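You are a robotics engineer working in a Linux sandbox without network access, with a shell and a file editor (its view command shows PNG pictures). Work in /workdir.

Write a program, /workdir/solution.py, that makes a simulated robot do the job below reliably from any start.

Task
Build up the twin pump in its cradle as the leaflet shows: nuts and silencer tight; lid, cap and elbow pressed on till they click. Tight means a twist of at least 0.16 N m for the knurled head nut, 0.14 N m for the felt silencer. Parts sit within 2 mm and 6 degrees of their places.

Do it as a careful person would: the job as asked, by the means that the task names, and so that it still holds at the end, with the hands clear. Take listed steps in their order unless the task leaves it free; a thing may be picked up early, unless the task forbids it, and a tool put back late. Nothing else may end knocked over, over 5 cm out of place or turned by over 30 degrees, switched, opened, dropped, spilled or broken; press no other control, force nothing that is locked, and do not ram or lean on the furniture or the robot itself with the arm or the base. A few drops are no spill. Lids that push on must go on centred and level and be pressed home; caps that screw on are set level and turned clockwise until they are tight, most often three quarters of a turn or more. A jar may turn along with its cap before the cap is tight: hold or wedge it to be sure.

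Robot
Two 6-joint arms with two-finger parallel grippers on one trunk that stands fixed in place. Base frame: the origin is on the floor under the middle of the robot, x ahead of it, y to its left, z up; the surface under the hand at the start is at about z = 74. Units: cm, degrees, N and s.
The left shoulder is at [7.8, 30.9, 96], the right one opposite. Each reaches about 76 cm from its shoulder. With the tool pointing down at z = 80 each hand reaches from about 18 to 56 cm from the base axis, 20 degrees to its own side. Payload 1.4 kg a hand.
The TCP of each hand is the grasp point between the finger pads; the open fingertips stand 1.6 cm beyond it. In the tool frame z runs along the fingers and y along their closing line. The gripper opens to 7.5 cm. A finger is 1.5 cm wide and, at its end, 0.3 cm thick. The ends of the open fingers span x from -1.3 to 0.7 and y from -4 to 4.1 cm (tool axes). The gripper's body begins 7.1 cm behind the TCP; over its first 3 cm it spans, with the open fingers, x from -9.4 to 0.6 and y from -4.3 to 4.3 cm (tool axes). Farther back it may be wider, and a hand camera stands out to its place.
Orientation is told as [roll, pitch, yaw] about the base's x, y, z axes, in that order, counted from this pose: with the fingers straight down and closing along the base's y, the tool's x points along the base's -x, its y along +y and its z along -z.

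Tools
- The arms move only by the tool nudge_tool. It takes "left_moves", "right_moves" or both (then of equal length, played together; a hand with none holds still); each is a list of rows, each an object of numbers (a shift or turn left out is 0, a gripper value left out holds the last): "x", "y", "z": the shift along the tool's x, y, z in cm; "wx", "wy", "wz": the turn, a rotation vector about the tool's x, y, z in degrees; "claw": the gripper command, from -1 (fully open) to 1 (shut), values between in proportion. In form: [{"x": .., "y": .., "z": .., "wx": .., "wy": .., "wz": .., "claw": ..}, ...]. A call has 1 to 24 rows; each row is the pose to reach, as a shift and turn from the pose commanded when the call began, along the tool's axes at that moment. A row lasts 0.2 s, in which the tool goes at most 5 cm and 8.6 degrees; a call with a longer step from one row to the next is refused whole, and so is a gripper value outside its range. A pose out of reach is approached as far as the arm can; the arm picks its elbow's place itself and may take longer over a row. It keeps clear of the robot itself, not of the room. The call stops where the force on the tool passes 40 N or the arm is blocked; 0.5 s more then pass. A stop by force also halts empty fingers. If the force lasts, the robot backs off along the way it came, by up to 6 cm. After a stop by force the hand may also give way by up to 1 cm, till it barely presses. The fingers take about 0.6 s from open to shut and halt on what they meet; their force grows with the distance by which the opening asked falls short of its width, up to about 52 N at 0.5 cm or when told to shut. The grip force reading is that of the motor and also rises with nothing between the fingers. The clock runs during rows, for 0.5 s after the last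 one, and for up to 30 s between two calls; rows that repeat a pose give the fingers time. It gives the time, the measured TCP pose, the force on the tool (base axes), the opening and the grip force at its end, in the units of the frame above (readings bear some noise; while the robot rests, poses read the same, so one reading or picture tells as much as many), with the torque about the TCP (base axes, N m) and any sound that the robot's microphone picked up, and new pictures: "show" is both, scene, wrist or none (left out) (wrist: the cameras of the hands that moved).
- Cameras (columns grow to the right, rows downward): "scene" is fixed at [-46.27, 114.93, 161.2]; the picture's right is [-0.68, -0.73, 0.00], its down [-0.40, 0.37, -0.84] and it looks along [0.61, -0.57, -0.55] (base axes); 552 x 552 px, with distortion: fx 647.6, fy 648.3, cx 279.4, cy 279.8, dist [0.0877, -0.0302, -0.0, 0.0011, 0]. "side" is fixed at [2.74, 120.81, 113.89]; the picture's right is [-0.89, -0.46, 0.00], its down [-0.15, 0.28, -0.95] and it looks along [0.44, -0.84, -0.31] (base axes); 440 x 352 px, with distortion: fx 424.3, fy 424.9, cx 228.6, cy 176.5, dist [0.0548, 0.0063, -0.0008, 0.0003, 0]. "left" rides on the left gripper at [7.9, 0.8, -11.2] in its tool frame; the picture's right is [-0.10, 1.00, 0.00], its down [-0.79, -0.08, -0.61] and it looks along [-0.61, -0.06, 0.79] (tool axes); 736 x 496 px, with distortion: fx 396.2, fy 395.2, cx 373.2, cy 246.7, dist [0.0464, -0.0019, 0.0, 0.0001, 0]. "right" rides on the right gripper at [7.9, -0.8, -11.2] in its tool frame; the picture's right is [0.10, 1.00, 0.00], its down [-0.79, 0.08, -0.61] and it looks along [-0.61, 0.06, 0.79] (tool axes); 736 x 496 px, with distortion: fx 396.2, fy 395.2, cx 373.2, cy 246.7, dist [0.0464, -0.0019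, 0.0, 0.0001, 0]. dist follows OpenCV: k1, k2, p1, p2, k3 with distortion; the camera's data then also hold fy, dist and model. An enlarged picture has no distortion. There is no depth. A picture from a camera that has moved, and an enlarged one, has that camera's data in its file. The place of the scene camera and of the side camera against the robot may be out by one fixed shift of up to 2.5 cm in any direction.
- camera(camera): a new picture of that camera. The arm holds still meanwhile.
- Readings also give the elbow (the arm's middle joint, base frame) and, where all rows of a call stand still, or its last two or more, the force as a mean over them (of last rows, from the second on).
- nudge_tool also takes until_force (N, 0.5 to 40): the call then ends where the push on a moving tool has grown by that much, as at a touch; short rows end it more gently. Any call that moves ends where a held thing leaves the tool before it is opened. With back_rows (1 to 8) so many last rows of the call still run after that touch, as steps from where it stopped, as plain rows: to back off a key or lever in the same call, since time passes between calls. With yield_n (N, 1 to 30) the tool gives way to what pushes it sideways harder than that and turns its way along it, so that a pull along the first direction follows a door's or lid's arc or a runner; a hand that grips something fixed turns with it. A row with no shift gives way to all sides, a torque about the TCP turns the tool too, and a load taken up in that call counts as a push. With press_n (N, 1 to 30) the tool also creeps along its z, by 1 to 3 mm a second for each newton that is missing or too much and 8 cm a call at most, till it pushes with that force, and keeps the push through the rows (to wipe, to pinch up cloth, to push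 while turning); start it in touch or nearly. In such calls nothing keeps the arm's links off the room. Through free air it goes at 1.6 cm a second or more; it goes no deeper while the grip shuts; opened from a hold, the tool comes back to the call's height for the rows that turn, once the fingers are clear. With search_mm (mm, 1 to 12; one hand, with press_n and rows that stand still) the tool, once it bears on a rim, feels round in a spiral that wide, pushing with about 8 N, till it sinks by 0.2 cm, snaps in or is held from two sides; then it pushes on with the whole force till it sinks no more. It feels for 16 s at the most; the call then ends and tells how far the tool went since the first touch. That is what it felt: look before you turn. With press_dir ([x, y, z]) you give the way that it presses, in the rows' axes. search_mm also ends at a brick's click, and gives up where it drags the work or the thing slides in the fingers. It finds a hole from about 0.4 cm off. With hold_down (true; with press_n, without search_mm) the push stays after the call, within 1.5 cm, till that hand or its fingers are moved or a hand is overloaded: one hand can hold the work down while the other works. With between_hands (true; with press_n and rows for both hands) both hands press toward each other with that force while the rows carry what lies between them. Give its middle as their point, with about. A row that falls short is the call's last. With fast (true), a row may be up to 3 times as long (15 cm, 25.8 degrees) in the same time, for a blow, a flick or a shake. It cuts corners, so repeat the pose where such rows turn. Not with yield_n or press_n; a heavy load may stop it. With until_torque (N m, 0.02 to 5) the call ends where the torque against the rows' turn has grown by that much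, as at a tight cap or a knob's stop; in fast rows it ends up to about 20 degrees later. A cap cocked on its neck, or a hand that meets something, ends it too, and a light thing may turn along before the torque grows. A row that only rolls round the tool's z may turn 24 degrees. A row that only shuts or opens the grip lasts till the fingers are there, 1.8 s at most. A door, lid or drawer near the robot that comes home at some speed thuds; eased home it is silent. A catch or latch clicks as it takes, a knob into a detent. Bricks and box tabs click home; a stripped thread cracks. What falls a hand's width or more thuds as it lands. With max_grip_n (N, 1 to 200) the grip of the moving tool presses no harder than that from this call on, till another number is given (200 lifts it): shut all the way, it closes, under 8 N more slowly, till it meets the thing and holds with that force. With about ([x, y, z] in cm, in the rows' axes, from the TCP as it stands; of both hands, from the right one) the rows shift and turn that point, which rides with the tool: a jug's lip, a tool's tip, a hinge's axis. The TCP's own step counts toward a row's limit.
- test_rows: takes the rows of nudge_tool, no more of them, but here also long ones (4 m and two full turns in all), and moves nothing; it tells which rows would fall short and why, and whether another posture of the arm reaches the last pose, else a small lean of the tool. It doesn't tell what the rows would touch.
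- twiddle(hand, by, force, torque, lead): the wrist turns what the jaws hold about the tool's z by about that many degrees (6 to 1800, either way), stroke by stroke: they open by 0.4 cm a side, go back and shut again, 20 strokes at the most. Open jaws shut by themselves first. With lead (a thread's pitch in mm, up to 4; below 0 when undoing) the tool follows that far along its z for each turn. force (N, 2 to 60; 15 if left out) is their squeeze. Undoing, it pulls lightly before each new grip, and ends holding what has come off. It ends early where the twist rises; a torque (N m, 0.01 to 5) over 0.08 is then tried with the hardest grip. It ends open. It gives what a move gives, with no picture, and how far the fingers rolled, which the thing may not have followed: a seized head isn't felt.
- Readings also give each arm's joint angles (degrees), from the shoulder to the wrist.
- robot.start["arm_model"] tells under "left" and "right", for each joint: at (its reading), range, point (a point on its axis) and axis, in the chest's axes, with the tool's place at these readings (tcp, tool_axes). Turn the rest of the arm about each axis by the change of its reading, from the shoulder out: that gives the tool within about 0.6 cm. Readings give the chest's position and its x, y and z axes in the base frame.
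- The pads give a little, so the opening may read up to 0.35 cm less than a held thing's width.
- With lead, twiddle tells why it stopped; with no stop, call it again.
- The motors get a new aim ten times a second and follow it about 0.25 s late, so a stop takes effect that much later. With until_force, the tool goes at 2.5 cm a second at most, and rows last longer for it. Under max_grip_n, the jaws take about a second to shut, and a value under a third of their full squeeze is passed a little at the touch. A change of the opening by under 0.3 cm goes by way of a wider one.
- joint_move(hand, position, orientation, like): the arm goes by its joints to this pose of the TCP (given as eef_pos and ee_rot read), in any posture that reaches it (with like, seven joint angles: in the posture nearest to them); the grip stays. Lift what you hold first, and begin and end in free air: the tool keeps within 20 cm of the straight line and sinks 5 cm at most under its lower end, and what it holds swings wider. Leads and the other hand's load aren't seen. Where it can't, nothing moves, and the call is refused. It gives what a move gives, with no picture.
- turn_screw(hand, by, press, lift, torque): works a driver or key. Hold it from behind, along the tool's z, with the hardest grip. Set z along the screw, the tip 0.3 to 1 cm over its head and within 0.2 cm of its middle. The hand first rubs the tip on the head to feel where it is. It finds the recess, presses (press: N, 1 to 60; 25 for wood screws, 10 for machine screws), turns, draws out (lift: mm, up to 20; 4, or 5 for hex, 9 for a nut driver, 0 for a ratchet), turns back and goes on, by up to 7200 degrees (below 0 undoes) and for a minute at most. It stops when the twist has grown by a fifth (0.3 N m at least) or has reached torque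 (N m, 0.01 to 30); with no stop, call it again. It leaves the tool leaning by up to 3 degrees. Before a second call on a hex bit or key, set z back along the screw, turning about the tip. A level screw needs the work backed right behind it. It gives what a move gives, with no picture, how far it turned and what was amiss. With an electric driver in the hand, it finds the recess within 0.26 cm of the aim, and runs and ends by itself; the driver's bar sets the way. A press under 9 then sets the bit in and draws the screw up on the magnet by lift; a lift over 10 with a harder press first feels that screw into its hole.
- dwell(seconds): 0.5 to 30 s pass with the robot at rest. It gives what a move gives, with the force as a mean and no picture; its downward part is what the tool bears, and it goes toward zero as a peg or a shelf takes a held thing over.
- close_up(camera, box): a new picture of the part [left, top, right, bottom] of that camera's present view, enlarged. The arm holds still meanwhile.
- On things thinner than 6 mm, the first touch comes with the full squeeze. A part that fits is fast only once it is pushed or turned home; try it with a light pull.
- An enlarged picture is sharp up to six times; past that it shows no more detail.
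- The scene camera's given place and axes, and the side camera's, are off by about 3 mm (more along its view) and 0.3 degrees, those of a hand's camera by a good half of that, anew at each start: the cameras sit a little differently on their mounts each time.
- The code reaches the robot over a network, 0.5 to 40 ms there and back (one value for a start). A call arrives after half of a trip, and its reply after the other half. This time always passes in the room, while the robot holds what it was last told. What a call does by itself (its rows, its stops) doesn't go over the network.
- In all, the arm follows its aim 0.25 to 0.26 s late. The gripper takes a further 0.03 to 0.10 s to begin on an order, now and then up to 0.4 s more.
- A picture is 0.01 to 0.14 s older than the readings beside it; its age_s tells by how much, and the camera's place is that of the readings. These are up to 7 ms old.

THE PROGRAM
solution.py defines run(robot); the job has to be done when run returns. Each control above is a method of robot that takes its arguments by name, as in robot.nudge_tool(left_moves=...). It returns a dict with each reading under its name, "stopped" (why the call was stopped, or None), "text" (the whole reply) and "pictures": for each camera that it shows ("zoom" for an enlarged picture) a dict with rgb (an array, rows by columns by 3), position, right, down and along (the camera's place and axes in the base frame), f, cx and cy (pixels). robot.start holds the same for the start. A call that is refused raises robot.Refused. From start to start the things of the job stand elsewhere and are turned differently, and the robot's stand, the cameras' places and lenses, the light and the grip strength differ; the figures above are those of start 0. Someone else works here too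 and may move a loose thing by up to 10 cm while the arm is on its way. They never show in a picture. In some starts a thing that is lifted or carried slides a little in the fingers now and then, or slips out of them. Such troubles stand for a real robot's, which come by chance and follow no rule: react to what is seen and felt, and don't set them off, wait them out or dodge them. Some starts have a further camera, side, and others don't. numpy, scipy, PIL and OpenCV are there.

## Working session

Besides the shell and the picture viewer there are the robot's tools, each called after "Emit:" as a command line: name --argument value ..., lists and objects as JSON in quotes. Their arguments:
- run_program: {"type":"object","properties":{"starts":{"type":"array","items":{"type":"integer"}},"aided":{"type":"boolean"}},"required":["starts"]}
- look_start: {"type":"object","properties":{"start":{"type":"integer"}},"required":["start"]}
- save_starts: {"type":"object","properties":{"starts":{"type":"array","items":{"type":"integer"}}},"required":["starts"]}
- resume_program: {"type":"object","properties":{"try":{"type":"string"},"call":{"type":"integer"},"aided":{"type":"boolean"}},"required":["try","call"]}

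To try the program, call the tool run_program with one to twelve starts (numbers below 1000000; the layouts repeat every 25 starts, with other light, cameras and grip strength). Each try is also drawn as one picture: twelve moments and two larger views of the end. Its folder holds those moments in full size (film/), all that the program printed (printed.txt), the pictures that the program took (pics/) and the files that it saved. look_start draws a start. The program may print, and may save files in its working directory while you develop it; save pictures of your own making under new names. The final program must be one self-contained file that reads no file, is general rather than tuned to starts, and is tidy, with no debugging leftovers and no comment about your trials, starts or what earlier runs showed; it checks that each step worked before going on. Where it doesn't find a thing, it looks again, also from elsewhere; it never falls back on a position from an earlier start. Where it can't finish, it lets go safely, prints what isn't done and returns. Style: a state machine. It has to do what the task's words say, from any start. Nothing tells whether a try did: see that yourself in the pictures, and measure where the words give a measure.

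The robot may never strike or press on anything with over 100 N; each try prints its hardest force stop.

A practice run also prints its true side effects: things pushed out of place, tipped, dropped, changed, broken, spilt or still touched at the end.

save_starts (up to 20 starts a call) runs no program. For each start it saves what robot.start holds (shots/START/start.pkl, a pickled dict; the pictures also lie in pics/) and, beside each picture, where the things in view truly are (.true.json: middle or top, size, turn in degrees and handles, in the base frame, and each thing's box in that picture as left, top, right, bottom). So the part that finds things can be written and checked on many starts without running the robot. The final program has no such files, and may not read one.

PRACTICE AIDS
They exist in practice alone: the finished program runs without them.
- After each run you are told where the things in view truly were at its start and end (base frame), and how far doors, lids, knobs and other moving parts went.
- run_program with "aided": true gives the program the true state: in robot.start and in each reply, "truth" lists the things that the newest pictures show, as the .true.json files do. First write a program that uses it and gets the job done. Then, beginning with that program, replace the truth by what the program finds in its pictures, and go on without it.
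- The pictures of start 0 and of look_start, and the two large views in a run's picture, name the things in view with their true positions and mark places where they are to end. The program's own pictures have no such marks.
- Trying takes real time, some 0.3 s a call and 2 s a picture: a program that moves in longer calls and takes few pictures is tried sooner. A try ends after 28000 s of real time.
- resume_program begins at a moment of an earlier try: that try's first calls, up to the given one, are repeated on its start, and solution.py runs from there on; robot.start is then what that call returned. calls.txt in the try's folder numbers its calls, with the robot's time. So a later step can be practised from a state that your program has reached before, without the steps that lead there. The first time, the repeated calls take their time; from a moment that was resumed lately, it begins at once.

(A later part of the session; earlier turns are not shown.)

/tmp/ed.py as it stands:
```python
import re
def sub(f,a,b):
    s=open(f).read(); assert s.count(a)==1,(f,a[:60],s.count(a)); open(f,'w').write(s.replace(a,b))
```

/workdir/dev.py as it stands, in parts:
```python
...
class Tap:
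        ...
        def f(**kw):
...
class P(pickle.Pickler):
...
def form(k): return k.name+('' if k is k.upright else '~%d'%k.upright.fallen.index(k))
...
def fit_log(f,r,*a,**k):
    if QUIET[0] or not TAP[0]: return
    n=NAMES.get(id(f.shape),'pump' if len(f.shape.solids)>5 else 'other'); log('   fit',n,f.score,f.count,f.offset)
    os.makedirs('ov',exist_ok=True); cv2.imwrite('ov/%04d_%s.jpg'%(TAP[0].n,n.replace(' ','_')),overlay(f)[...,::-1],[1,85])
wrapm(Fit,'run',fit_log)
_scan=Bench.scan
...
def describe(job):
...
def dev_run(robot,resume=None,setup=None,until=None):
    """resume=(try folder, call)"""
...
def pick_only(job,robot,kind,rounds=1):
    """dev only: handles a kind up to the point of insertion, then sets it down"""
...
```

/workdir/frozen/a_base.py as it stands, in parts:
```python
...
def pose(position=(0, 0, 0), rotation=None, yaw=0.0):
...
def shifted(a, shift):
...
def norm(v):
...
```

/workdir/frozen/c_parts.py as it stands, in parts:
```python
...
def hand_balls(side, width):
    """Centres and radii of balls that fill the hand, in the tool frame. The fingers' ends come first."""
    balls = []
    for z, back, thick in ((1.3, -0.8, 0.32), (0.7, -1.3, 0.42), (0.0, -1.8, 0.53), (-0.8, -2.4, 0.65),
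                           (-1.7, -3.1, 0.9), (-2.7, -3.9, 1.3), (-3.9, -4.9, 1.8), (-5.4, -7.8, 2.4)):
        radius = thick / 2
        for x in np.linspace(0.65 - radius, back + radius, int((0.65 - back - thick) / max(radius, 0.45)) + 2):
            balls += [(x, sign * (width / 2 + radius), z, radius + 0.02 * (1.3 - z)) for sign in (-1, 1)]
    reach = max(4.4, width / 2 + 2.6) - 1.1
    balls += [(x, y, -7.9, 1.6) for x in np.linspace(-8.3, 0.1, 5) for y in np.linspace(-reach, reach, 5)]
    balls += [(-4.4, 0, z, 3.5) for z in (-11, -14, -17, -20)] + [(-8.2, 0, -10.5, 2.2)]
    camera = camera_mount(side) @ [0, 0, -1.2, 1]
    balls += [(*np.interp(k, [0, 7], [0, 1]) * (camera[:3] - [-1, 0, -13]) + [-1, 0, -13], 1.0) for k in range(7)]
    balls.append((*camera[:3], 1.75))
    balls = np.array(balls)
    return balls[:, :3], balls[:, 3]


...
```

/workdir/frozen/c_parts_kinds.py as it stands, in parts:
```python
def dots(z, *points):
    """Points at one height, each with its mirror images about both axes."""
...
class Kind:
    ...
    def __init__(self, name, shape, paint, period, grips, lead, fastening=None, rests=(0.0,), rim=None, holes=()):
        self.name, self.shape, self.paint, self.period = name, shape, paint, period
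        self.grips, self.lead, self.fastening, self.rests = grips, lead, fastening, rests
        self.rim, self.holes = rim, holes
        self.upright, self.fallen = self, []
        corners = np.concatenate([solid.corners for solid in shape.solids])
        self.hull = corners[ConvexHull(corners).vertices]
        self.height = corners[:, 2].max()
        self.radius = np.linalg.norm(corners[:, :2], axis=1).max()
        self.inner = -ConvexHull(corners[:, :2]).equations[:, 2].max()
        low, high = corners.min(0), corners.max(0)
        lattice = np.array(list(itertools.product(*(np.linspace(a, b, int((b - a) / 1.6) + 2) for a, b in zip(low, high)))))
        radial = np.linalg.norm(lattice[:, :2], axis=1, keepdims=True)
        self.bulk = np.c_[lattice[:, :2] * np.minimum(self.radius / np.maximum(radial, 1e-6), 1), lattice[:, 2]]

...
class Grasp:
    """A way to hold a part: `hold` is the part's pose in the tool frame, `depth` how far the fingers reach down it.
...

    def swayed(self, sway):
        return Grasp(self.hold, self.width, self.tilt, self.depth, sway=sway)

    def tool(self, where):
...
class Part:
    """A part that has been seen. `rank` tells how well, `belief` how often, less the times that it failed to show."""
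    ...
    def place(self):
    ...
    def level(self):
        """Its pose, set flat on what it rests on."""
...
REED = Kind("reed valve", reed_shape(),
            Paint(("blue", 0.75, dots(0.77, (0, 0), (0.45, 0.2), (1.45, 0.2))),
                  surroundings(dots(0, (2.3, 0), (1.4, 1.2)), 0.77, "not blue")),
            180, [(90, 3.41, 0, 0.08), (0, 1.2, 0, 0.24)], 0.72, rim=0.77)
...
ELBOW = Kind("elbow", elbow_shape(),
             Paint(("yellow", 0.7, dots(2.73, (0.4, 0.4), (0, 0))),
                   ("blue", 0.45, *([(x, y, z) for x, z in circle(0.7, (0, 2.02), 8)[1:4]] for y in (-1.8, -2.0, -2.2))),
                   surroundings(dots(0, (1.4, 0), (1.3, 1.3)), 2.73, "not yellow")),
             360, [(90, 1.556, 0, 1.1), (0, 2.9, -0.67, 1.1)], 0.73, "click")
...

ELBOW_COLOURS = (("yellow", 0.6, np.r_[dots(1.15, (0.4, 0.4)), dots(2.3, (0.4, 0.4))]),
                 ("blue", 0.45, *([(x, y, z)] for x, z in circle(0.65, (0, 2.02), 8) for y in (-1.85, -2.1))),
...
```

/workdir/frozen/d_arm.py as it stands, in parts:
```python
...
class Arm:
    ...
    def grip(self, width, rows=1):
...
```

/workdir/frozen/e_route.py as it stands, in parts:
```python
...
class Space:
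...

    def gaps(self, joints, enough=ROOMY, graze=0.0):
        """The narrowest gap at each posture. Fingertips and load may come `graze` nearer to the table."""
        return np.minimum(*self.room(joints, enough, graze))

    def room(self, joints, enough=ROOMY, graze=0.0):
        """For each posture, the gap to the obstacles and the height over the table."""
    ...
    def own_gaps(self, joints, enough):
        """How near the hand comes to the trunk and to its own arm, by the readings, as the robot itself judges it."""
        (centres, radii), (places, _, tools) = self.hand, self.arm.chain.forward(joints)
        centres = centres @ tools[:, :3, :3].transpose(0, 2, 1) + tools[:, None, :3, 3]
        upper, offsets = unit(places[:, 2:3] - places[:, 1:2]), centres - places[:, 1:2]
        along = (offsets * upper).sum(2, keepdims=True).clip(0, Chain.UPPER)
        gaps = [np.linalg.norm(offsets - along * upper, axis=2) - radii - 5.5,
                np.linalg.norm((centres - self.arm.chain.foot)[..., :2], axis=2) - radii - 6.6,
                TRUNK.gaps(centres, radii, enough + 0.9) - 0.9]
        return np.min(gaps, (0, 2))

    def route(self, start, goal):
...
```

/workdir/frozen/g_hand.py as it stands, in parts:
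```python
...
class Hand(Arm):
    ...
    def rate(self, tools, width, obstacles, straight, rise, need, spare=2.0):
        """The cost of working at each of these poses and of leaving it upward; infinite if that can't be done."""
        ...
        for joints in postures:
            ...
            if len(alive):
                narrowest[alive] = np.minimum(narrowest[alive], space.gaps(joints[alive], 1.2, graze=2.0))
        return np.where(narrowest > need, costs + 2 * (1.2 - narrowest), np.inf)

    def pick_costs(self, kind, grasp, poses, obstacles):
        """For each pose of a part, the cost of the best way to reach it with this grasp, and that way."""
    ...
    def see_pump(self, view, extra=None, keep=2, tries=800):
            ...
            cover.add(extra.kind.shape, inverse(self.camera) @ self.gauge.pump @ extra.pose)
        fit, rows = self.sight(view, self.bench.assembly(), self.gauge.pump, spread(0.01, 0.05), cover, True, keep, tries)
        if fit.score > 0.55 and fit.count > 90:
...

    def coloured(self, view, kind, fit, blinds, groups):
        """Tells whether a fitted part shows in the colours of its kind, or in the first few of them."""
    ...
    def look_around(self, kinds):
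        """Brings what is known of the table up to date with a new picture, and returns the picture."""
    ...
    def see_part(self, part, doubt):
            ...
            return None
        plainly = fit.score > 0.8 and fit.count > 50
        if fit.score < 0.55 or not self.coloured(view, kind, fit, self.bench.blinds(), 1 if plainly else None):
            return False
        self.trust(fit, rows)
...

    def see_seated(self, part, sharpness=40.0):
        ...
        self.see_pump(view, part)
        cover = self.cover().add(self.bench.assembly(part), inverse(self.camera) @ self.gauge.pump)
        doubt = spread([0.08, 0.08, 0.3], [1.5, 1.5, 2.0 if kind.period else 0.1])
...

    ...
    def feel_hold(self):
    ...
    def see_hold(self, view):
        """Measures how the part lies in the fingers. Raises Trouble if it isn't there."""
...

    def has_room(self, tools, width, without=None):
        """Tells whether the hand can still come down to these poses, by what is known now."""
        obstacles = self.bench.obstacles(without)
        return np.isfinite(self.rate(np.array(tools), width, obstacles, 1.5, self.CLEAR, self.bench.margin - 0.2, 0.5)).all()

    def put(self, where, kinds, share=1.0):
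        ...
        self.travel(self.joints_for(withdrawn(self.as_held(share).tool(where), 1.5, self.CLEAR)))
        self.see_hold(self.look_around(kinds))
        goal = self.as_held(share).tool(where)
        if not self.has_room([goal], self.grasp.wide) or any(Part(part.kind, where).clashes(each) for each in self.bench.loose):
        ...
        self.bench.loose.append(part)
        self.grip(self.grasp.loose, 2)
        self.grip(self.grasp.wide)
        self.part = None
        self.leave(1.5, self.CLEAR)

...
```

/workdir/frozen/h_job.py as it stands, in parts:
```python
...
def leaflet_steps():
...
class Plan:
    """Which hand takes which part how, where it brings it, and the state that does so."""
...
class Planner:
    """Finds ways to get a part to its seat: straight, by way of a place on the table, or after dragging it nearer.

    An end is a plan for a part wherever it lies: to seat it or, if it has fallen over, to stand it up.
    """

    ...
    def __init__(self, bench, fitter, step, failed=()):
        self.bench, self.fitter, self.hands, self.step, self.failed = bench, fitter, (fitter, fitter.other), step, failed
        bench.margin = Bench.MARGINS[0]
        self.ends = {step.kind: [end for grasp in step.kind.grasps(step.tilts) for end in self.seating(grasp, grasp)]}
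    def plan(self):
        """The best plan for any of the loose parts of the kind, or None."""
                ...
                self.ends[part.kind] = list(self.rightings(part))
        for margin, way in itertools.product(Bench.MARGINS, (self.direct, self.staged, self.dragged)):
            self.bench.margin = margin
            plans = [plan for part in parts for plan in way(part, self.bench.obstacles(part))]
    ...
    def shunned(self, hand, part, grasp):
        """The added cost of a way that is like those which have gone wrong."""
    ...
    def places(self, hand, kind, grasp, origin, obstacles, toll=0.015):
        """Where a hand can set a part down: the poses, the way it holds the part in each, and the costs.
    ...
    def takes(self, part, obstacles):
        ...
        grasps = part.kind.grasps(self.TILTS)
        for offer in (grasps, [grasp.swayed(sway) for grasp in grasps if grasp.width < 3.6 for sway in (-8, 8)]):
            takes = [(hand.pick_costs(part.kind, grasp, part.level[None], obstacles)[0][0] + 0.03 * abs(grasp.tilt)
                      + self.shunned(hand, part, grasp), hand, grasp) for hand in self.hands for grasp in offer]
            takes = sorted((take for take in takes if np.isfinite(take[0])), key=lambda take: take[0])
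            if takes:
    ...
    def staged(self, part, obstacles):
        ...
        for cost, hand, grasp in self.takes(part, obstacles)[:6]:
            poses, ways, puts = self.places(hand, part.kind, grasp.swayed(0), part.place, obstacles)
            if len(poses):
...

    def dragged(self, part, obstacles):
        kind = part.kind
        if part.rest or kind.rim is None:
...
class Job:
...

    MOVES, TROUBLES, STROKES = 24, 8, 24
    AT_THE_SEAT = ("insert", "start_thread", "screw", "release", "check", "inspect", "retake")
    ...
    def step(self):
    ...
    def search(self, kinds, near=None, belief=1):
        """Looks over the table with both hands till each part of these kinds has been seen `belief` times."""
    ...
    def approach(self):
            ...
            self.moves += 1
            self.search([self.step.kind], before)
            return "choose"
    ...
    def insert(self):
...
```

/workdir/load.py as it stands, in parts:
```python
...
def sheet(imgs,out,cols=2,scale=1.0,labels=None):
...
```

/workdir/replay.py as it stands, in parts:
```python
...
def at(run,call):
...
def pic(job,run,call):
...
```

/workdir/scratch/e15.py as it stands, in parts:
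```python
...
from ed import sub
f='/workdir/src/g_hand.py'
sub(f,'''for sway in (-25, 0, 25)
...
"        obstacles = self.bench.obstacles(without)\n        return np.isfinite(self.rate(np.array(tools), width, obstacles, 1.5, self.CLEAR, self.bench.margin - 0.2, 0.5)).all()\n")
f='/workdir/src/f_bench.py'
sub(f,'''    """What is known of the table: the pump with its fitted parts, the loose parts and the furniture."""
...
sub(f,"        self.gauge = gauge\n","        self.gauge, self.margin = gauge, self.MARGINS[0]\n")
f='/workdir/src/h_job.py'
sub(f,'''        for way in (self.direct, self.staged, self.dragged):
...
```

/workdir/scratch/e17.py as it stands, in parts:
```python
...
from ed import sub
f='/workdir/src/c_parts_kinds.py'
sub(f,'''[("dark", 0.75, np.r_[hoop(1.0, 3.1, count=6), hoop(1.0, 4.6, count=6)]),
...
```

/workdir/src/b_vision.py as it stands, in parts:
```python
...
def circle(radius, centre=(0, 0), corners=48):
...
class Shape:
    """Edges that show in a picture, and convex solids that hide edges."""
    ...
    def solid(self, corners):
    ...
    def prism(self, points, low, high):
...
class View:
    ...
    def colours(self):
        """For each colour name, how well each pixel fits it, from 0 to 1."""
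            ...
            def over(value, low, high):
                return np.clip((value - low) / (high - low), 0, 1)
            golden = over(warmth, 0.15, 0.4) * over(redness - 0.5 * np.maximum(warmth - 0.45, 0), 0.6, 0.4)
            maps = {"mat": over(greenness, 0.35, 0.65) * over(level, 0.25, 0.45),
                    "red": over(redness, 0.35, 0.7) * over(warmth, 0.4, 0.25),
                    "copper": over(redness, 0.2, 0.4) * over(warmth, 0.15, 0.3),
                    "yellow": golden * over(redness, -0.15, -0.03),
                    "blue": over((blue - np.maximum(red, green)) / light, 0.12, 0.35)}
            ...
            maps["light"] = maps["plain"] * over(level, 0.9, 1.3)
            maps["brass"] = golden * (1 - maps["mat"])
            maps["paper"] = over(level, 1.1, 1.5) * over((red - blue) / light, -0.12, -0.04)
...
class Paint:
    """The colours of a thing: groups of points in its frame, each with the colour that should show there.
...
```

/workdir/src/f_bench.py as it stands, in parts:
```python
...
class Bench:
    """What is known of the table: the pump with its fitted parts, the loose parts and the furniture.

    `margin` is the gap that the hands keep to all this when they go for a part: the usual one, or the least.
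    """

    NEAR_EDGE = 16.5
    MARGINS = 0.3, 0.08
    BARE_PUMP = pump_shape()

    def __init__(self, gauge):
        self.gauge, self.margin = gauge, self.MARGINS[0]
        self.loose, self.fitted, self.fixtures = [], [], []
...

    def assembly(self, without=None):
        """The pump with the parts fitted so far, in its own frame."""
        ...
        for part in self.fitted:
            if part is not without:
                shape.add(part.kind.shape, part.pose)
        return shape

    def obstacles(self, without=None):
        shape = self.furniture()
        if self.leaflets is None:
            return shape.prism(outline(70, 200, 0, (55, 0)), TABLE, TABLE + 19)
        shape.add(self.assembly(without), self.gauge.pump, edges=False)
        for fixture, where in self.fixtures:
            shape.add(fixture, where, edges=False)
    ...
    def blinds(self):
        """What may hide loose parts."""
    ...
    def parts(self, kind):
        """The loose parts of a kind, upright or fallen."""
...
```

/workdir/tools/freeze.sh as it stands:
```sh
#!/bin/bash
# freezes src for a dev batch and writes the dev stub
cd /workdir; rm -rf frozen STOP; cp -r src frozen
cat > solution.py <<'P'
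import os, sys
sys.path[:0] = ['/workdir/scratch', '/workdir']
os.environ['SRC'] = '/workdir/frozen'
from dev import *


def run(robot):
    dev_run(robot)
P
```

```bash
cd /workdir && cp -r src scratch/src_C && ./py - <<'E'
import sys; sys.path.insert(0,'tools')
from ed import sub
# hand model
sub('src/c_parts.py','''    balls += [(-4.4, 0, z, 3.5) for z''','''    balls += [(x, y, -6.4, 1.0) for x in (-9.1, -7.9) for y in np.array([-1, -0.6, 0.6, 1]) * reach]
    balls += [(-4.4, 0, z, 3.5) for z''')
# obstacles
sub('src/f_bench.py','''    `margin` is the gap that the hands keep to all this when they go for a part: the usual one, or the least.
''','''    `margin` is the gap that the hands keep to all this when they go for a part: the usual one, a narrow one, or one
    that uses up what the hands' model has to spare.
''')
sub('src/f_bench.py','''    MARGINS = 0.3, 0.08
''','''    USUAL, NARROW, LEAST = 0.3, 0.08, -0.25
''')
sub('src/f_bench.py','gauge, self.MARGINS[0]','gauge, self.USUAL')
sub('src/f_bench.py','''    def assembly(self, without=None):''','''    def assembly(self):''')
sub('src/f_bench.py','''            if part is not without:
                shape.add(part.kind.shape, part.pose)
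        return shape

    def obstacles(self, without=None):
''','''            shape.add(part.kind.shape, part.pose)
        return shape

    def obstacles(self, *without):
        """All that stands on the table but for these parts. Parts that topple easily get a wider berth."""
''')
sub('src/f_bench.py','shape.add(self.assembly(without), self.gauge.pump, edges=False)\n        for fixture','shape.add(self.assembly(), self.gauge.pump, edges=False)\n        for fixture')
sub('src/f_bench.py','''            if part is not without:
                shape.add(part.kind.shape, part.pose, edges=False)
''','''            if part not in without:
                shape.add(part.kind.berth, part.pose, edges=False)
''')
sub('src/c_parts_kinds.py','''        self.bulk = np.c_[''','''        self.berth = shape
        if rim is None and rests == (0.0,):
            self.berth = Shape().solid((self.hull[:, None] + dots(0.3, (0.3, 0), (0, 0.3))).reshape(-1, 3))
        self.bulk = np.c_[''')
sub('src/g_hand.py','self.bench.assembly(part)','self.bench.assembly()')
sub('src/g_hand.py','''    def obstacles(self, without=None):
        return self.bench.obstacles(without).add''','''    def obstacles(self):
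        return self.bench.obstacles().add''')
sub('src/g_hand.py','''    def has_room(self, tools, width, without=None):''','''    def has_room(self, tools, width, *without):''')
sub('src/g_hand.py','''        obstacles = self.bench.obstacles(without)
''','''        obstacles = self.bench.obstacles(*without)
''')
# brush
sub('src/e_route.py','''    def gaps(self, joints, enough=ROOMY, graze=0.0):
        """The narrowest gap at each posture. Fingertips and load may come `graze` nearer to the table."""
        return np.minimum(*self.room(joints, enough, graze))
''','''    def gaps(self, joints, enough=ROOMY, graze=0.0):
        """The narrowest gap at each posture. Fingertips and load may come `graze` nearer to the table."""
        return np.minimum(*self.room(joints, enough, graze))
''')
sub('src/e_route.py','''        return np.min(gaps, (0, 2))
''','''        gaps = np.min(gaps, (0, 2))
        return gaps - 0.2 * (gaps < -0.05)
''')
sub('src/g_hand.py','''costs + 2 * (1.2 - narrowest), np.inf)''','''costs + 2 * (1.2 - narrowest) + 12 * np.maximum(0.05 - narrowest, 0), np.inf)''')
# grasps
sub('src/c_parts_kinds.py','''    def swayed(self, sway):
        return Grasp(self.hold, self.width, self.tilt, self.depth, sway=sway)
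''','''    def plain(self):
        return Grasp(self.hold, self.width, self.tilt, self.depth)

    def squeezed(self):
        """Variants of the grasp for tight places."""
        sways = (0,) if self.width > 3.6 else (0, -8, 8) if self.depth < 1.5 else (0, -7, 7, -14, 14)
        return [Grasp(self.hold, self.width, self.tilt, self.depth, 0.9 + 0.04 * abs(sway), sway) for sway in sways]
''')
sub('src/h_job.py','bench.margin = Bench.MARGINS[0]','bench.margin = Bench.USUAL')
sub('src/h_job.py','''        for margin, way in itertools.product(Bench.MARGINS, (self.direct, self.staged, self.dragged)):
''','''        ways = self.direct, self.staged, self.dragged, self.cleared
        for margin, way in [*itertools.product((Bench.USUAL, Bench.NARROW), ways), *itertools.product([Bench.LEAST], ways[1:])]:
''')
sub('src/h_job.py','''        for offer in (grasps, [grasp.swayed(sway) for grasp in grasps if grasp.width < 3.6 for sway in (-8, 8)]):
            takes = [(hand.pick_costs(part.kind, grasp, part.level[None], obstacles)[0][0] + 0.03 * abs(grasp.tilt)
                      + self.shunned(hand, part, grasp), hand, grasp) for hand in self.hands for grasp in offer]
''','''        for offer in (grasps, [variant for grasp in grasps for variant in grasp.squeezed()]):
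            takes = [(hand.pick_costs(part.kind, grasp, part.level[None], obstacles)[0][0] + 0.03 * abs(grasp.tilt)
                      + 0.08 * abs(grasp.sway) + self.shunned(hand, part, grasp), hand, grasp)
                     for hand in self.hands for grasp in offer]
''')
sub('src/h_job.py','grasp.swayed(0)','grasp.plain()')
sub('src/h_job.py','''    def dragged(self, part, obstacles):
''','''    def cleared(self, part, obstacles):
        """Plans that set aside a neighbour which keeps the hands from the part."""
        near = [other for other in self.bench.loose if other is not part and not other.rest and norm(other.place - part.place) < 16]
        blockers = {other: cost for cost, hand, grasp in self.takes(part, self.bench.obstacles(part, *near))[3::-1] for other in near
                    if np.isinf(hand.pick_costs(part.kind, grasp, part.level[None], Shape().add(other.kind.berth, other.pose))[0])}
        for other, later in blockers.items():
            obstacles = self.bench.obstacles(other)
            elsewhere = Shape().add(obstacles).prism(circle(14, part.place[:2], 12), TABLE - 1, TABLE + 0.1)
            for cost, hand, grasp in self.takes(other, obstacles)[:2]:
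                _, ways, puts = self.places(hand, other.kind, grasp.plain(), other.place, elsewhere)
                if len(ways):
                    yield Plan(later + cost + puts.min(), hand, other, grasp, ways[np.argmin(puts)], "stage")

    def dragged(self, part, obstacles):
''')
sub('src/h_job.py','''straight, by way of a place on the table, or after dragging it nearer.
''','''straight, by way of a place on the table, after dragging it nearer, or after
    clearing a way to it.
''')
sub('src/h_job.py','self.search([self.step.kind], before)','self.search([form.upright], before)')
# colours
sub('src/g_hand.py','''        if fit.score < 0.55 or not self.coloured(view, kind, fit, self.bench.blinds(), 1 if plainly else None):
''','''        groups = None if not plainly else 1 if doubt > 0.3 else 0
        if fit.score < 0.55 or not self.coloured(view, kind, fit, self.bench.blinds(), groups):
''')
sub('src/c_parts_kinds.py','Paint(("yellow", 0.7, dots(2.73','Paint(("brass", 0.7, dots(2.73')
sub('src/c_parts_kinds.py','ELBOW_COLOURS = (("yellow", 0.6','ELBOW_COLOURS = (("brass", 0.6')
# put
sub('src/g_hand.py','''        self.see_hold(self.look_around(kinds))
''','''        with contextlib.suppress(Trouble):
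            self.see_hold(self.look_around(kinds))
        self.feel_hold()
''')
sub('src/g_hand.py','''        self.grip(self.grasp.loose, 2)
        self.grip(self.grasp.wide)
        self.part = None
''','''        for width in (max(self.width + 0.25, self.grasp.width + 0.15), self.grasp.loose + 0.2, self.grasp.wide):
            self.grip(width, 2)
        self.part = None
''')
sub('src/h_job.py','MOVES, TROUBLES, STROKES = 24, 8, 24','MOVES, TROUBLES, STROKES = 30, 12, 24')
E
grep -n "fit elbow" runs/032_start173/log.txt | sed -n 8,30p | cut -c1-60
cat > scratch/p1.py <<'E'
from why import *
for run,c,kind,mk in (('032_start165',83,ELBOW,[33.3,21.2,82]),('032_start160',59,REED,None)):
    job=at(run,c)
    if mk: job.bench.loose.append(Part(ELBOW,pose([*mk[:2],TABLE],yaw=mk[2]))); job.bench.fitted=[Part(s.kind,s.seat) for s in leaflet_steps()[:17]]
    for k in range(4):
        t=time.time(); p=Planner(job.bench,job.fitter,job.step).plan()
        if not p: print('none',time.time()-t); break
        job.plan=p; job.state='approach'; print(describe(job),p.grasp.width,p.grasp.wide,p.grasp.sway,job.bench.margin,time.time()-t)
        if p.then=='bring': break
        p.part.pose=shifted(p.part.pose,p.target) if p.then=='drag' else p.target
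E
./py scratch/p1.py
```

```text
75:  81  146.8    fit elbow 0.73 132 [-0.1  -0.07  0.13 -0.0
90:  95  159.8    fit elbow 0.18 175 [-2.15 -0.61 -0.03 -0.1
100: 102  176.5    fit elbow~0 0.71 182 [-0.04  0.07  0.02  
102: 104  179.5    fit elbow~0 0.71 178 [-0.1  -0.05 -0.04  
107: 111  186.0    fit elbow~0 0.77 87 [ 0.02 -0.03  0.01  0
108: 111  186.0    fit elbow~0 0.80 86 [ 0.03 -0.03 -0.01 -0
113: 113  187.5    fit elbow~0 0.71 97 [ 0.02 -0.04  0.01 -0
114: 113  187.5    fit elbow~0 0.75 91 [ 0.04 -0.04 -0.04 -0
130: 129  213.8    fit elbow~0 0.84 218 [-0.06 -0.21  0.07 -
132: 131  216.6    fit elbow~0 0.81 181 [-0.1  -0.05  0.03  
145: 141  240.3    fit elbow~0 0.78 170 [ 0.16  0.03 -0.01  
147: 143  243.5    fit elbow~0 0.77 166 [ 0.02  0.09  0.11  
160: 153  265.0    fit elbow~0 0.83 218 [-0.19 -0.03  0.04 -
162: 155  268.1    fit elbow~0 0.81 176 [-0.03 -0.04  0.07  
175: 165  289.9    fit elbow~0 0.76 171 [ 0.19  0.01 -0.01  
177: 167  293.1    fit elbow~0 0.75 166 [0.02 0.14 0.1  0.73
left elbow at [33.3 21.2] tilt -40 cost 9.5 -> [25.5 37.3] 2.9 4.4 0.0 -0.25 26.424325227737427
left elbow at [25.5 37.3] tilt 10 cost 1.2 -> seat 2.9 4.4 0.0 0.3 0.31847476959228516
left silencer at [28.6 13. ] tilt 0 cost 2.6 -> [43.5 44.1] 3.22 4.720000000000001 0.0 0.3 18.47748565673828
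left reed valve at [18.8  5.5] tilt -15 cost 2.9 -> [25.5  6.1] 3.41 4.91 0.0 0.3 1.07908296585083
left reed valve at [25.5  6.1] tilt 0 cost 0.6 -> seat 1.2 2.7 0.0 0.3 0.12038159370422363
```

```bash
cd /workdir && ./py - <<'E'
import sys; sys.path.insert(0,'tools')
from ed import sub
sub('src/e_route.py','''        gaps = np.min(gaps, (0, 2))
        return gaps - 0.2 * (gaps < -0.05)
''','''        return np.min(gaps, (0, 2))
''')
sub('src/g_hand.py','''space.gaps(joints[alive], 1.2, graze=2.0))
''','''space.gaps(joints[alive], 1.2, graze=2.0))
                if need < 0:
                    costs[alive[space.own_gaps(joints[alive], 1.2) < -0.12]] = np.inf
''')
sub('src/g_hand.py','''        plainly = fit.score > 0.8 and fit.count > 50
        groups = None if not plainly else 1 if doubt > 0.3 else 0
''','''        groups = 0 if fit.score > 0.65 and doubt < 0.3 else 1 if fit.score > 0.8 and fit.count > 50 else None
''')
sub('src/h_job.py','''        for offer in (grasps, [variant for grasp in grasps for variant in grasp.squeezed()]):
''','''        for offer in (grasps * (self.bench.margin > 0), [variant for grasp in grasps for variant in grasp.squeezed()]):
''')
E
./py scratch/p1.py; cat > scratch/b1.py <<'E'
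from replay import *
run='032_start173'; ims=[]; lab=[]
for c in (95,102,129,131,141,143,165,167):
    job=at(run,c); v,h=pic(job,run,c); C=v.colours()
    ims+= [v.rgb,(np.dstack([C['brass'],C['yellow'],C['blue']])*255).astype(np.uint8)]; lab+=[c,c]
sheet(ims,'tmp.png',4,.35,lab)
E
./py scratch/b1.py
```

```text
left elbow at [33.3 21.2] tilt -35 cost 5.2 -> [25.5 37.3] 2.9 3.8 0 -0.25 34.094014406204224
left elbow at [25.5 37.3] tilt 10 cost 1.2 -> seat 2.9 4.4 0.0 0.3 0.32567501068115234
left silencer at [28.6 13. ] tilt 0 cost 2.6 -> [43.5 44.1] 3.22 4.720000000000001 0.0 0.3 14.636116027832031
left reed valve at [18.8  5.5] tilt -15 cost 2.9 -> [25.5  6.1] 3.41 4.91 0.0 0.3 1.4759986400604248
left reed valve at [25.5  6.1] tilt 0 cost 0.6 -> seat 1.2 2.7 0.0 0.3 0.21679449081420898
```

View /workdir/tmp.png

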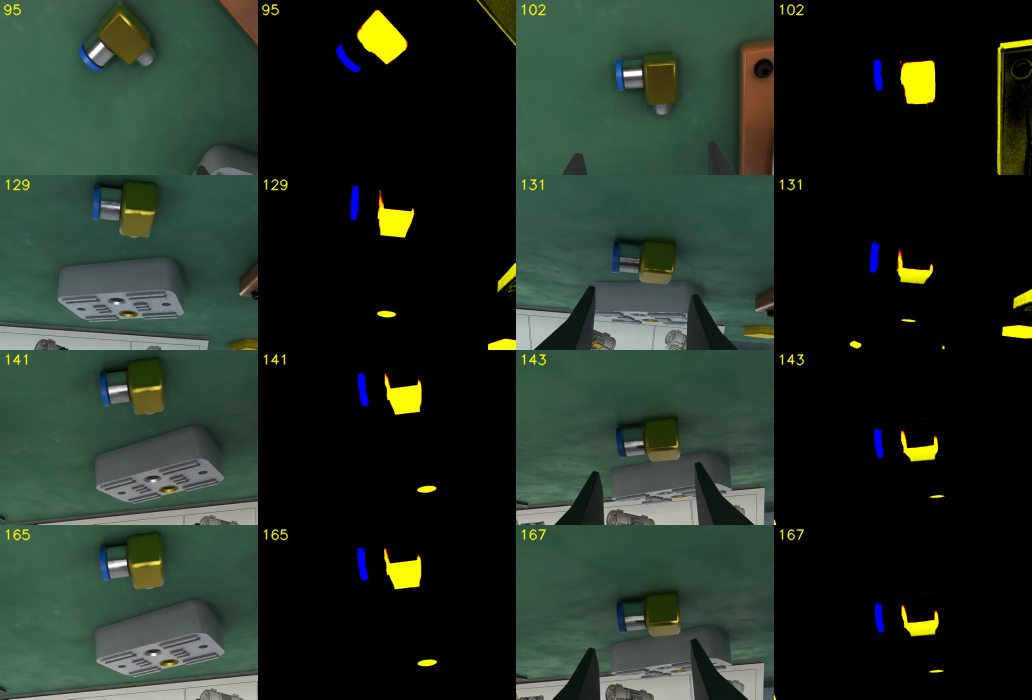

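```bash
cd /workdir && ./py - <<'E'
import sys; sys.path.insert(0,'tools')
from ed import sub
sub('src/b_vision.py','''            golden = over(warmth, 0.15, 0.4) * over(redness - 0.5 * np.maximum(warmth - 0.45, 0), 0.6, 0.4)
''','')
sub('src/b_vision.py','''"yellow": golden * over(redness, -0.15, -0.03),''','''"yellow": over(warmth, 0.15, 0.4) * over(redness, -0.15, -0.03)
                    * over(redness - 0.5 * np.maximum(warmth - 0.45, 0), 0.6, 0.4),''')
sub('src/b_vision.py','''maps["brass"] = golden * (1 - maps["mat"])''','''maps["brass"] = np.maximum(maps["yellow"], over(warmth, 0.3, 0.5) * (redness < 0))''')
sub('dev.py',"    os.makedirs('ov',exist_ok=True); cv2.imwrite(","    os.makedirs('ov',exist_ok=True)\n    if f.score<0.68 and f.count and n!='pump': cv2.imwrite(")
E
./py - <<'E'
import sys; sys.path[:0]=['/workdir/scratch']
from replay import *
run='032_start173'
for c in (129,131,143,167):
    job=at(run,c); v,h=pic(job,run,c); C=v.colours(); print(c,(C['brass']>.5).sum(),(C['yellow']>.5).sum())
E
rm -rf runs/00* runs/01* runs/02* runs/030* runs/031*; tools/freeze.sh; cat > solution.py <<'E'
import os, sys
sys.path[:0] = ['/workdir/scratch', '/workdir']
os.environ['SRC'] = '/workdir/frozen'
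from dev import *


def run(robot):
    start = int(os.getcwd().rpartition('start')[2])
    job = dev_run(robot, until=lambda j: j.state == 'choose')
    P(open('survey.pkl', 'wb')).dump(job)
    if start == 185:
        job.bench.loose = [p for p in job.bench.loose if p.kind is not REED or p.place[0] < 22]
        job.steps.remove([s for s in job.steps if s.kind is REED][0])
        pick_only(job, robot, REED)
    elif start in (190, 175, 176, 178, 180, 181, 195, 196, 198):
        pick_only(job, robot, ELBOW, 3)
E
```

```text
129 18502 11545
131 16087 8910
143 11448 4345
167 11502 4325
```

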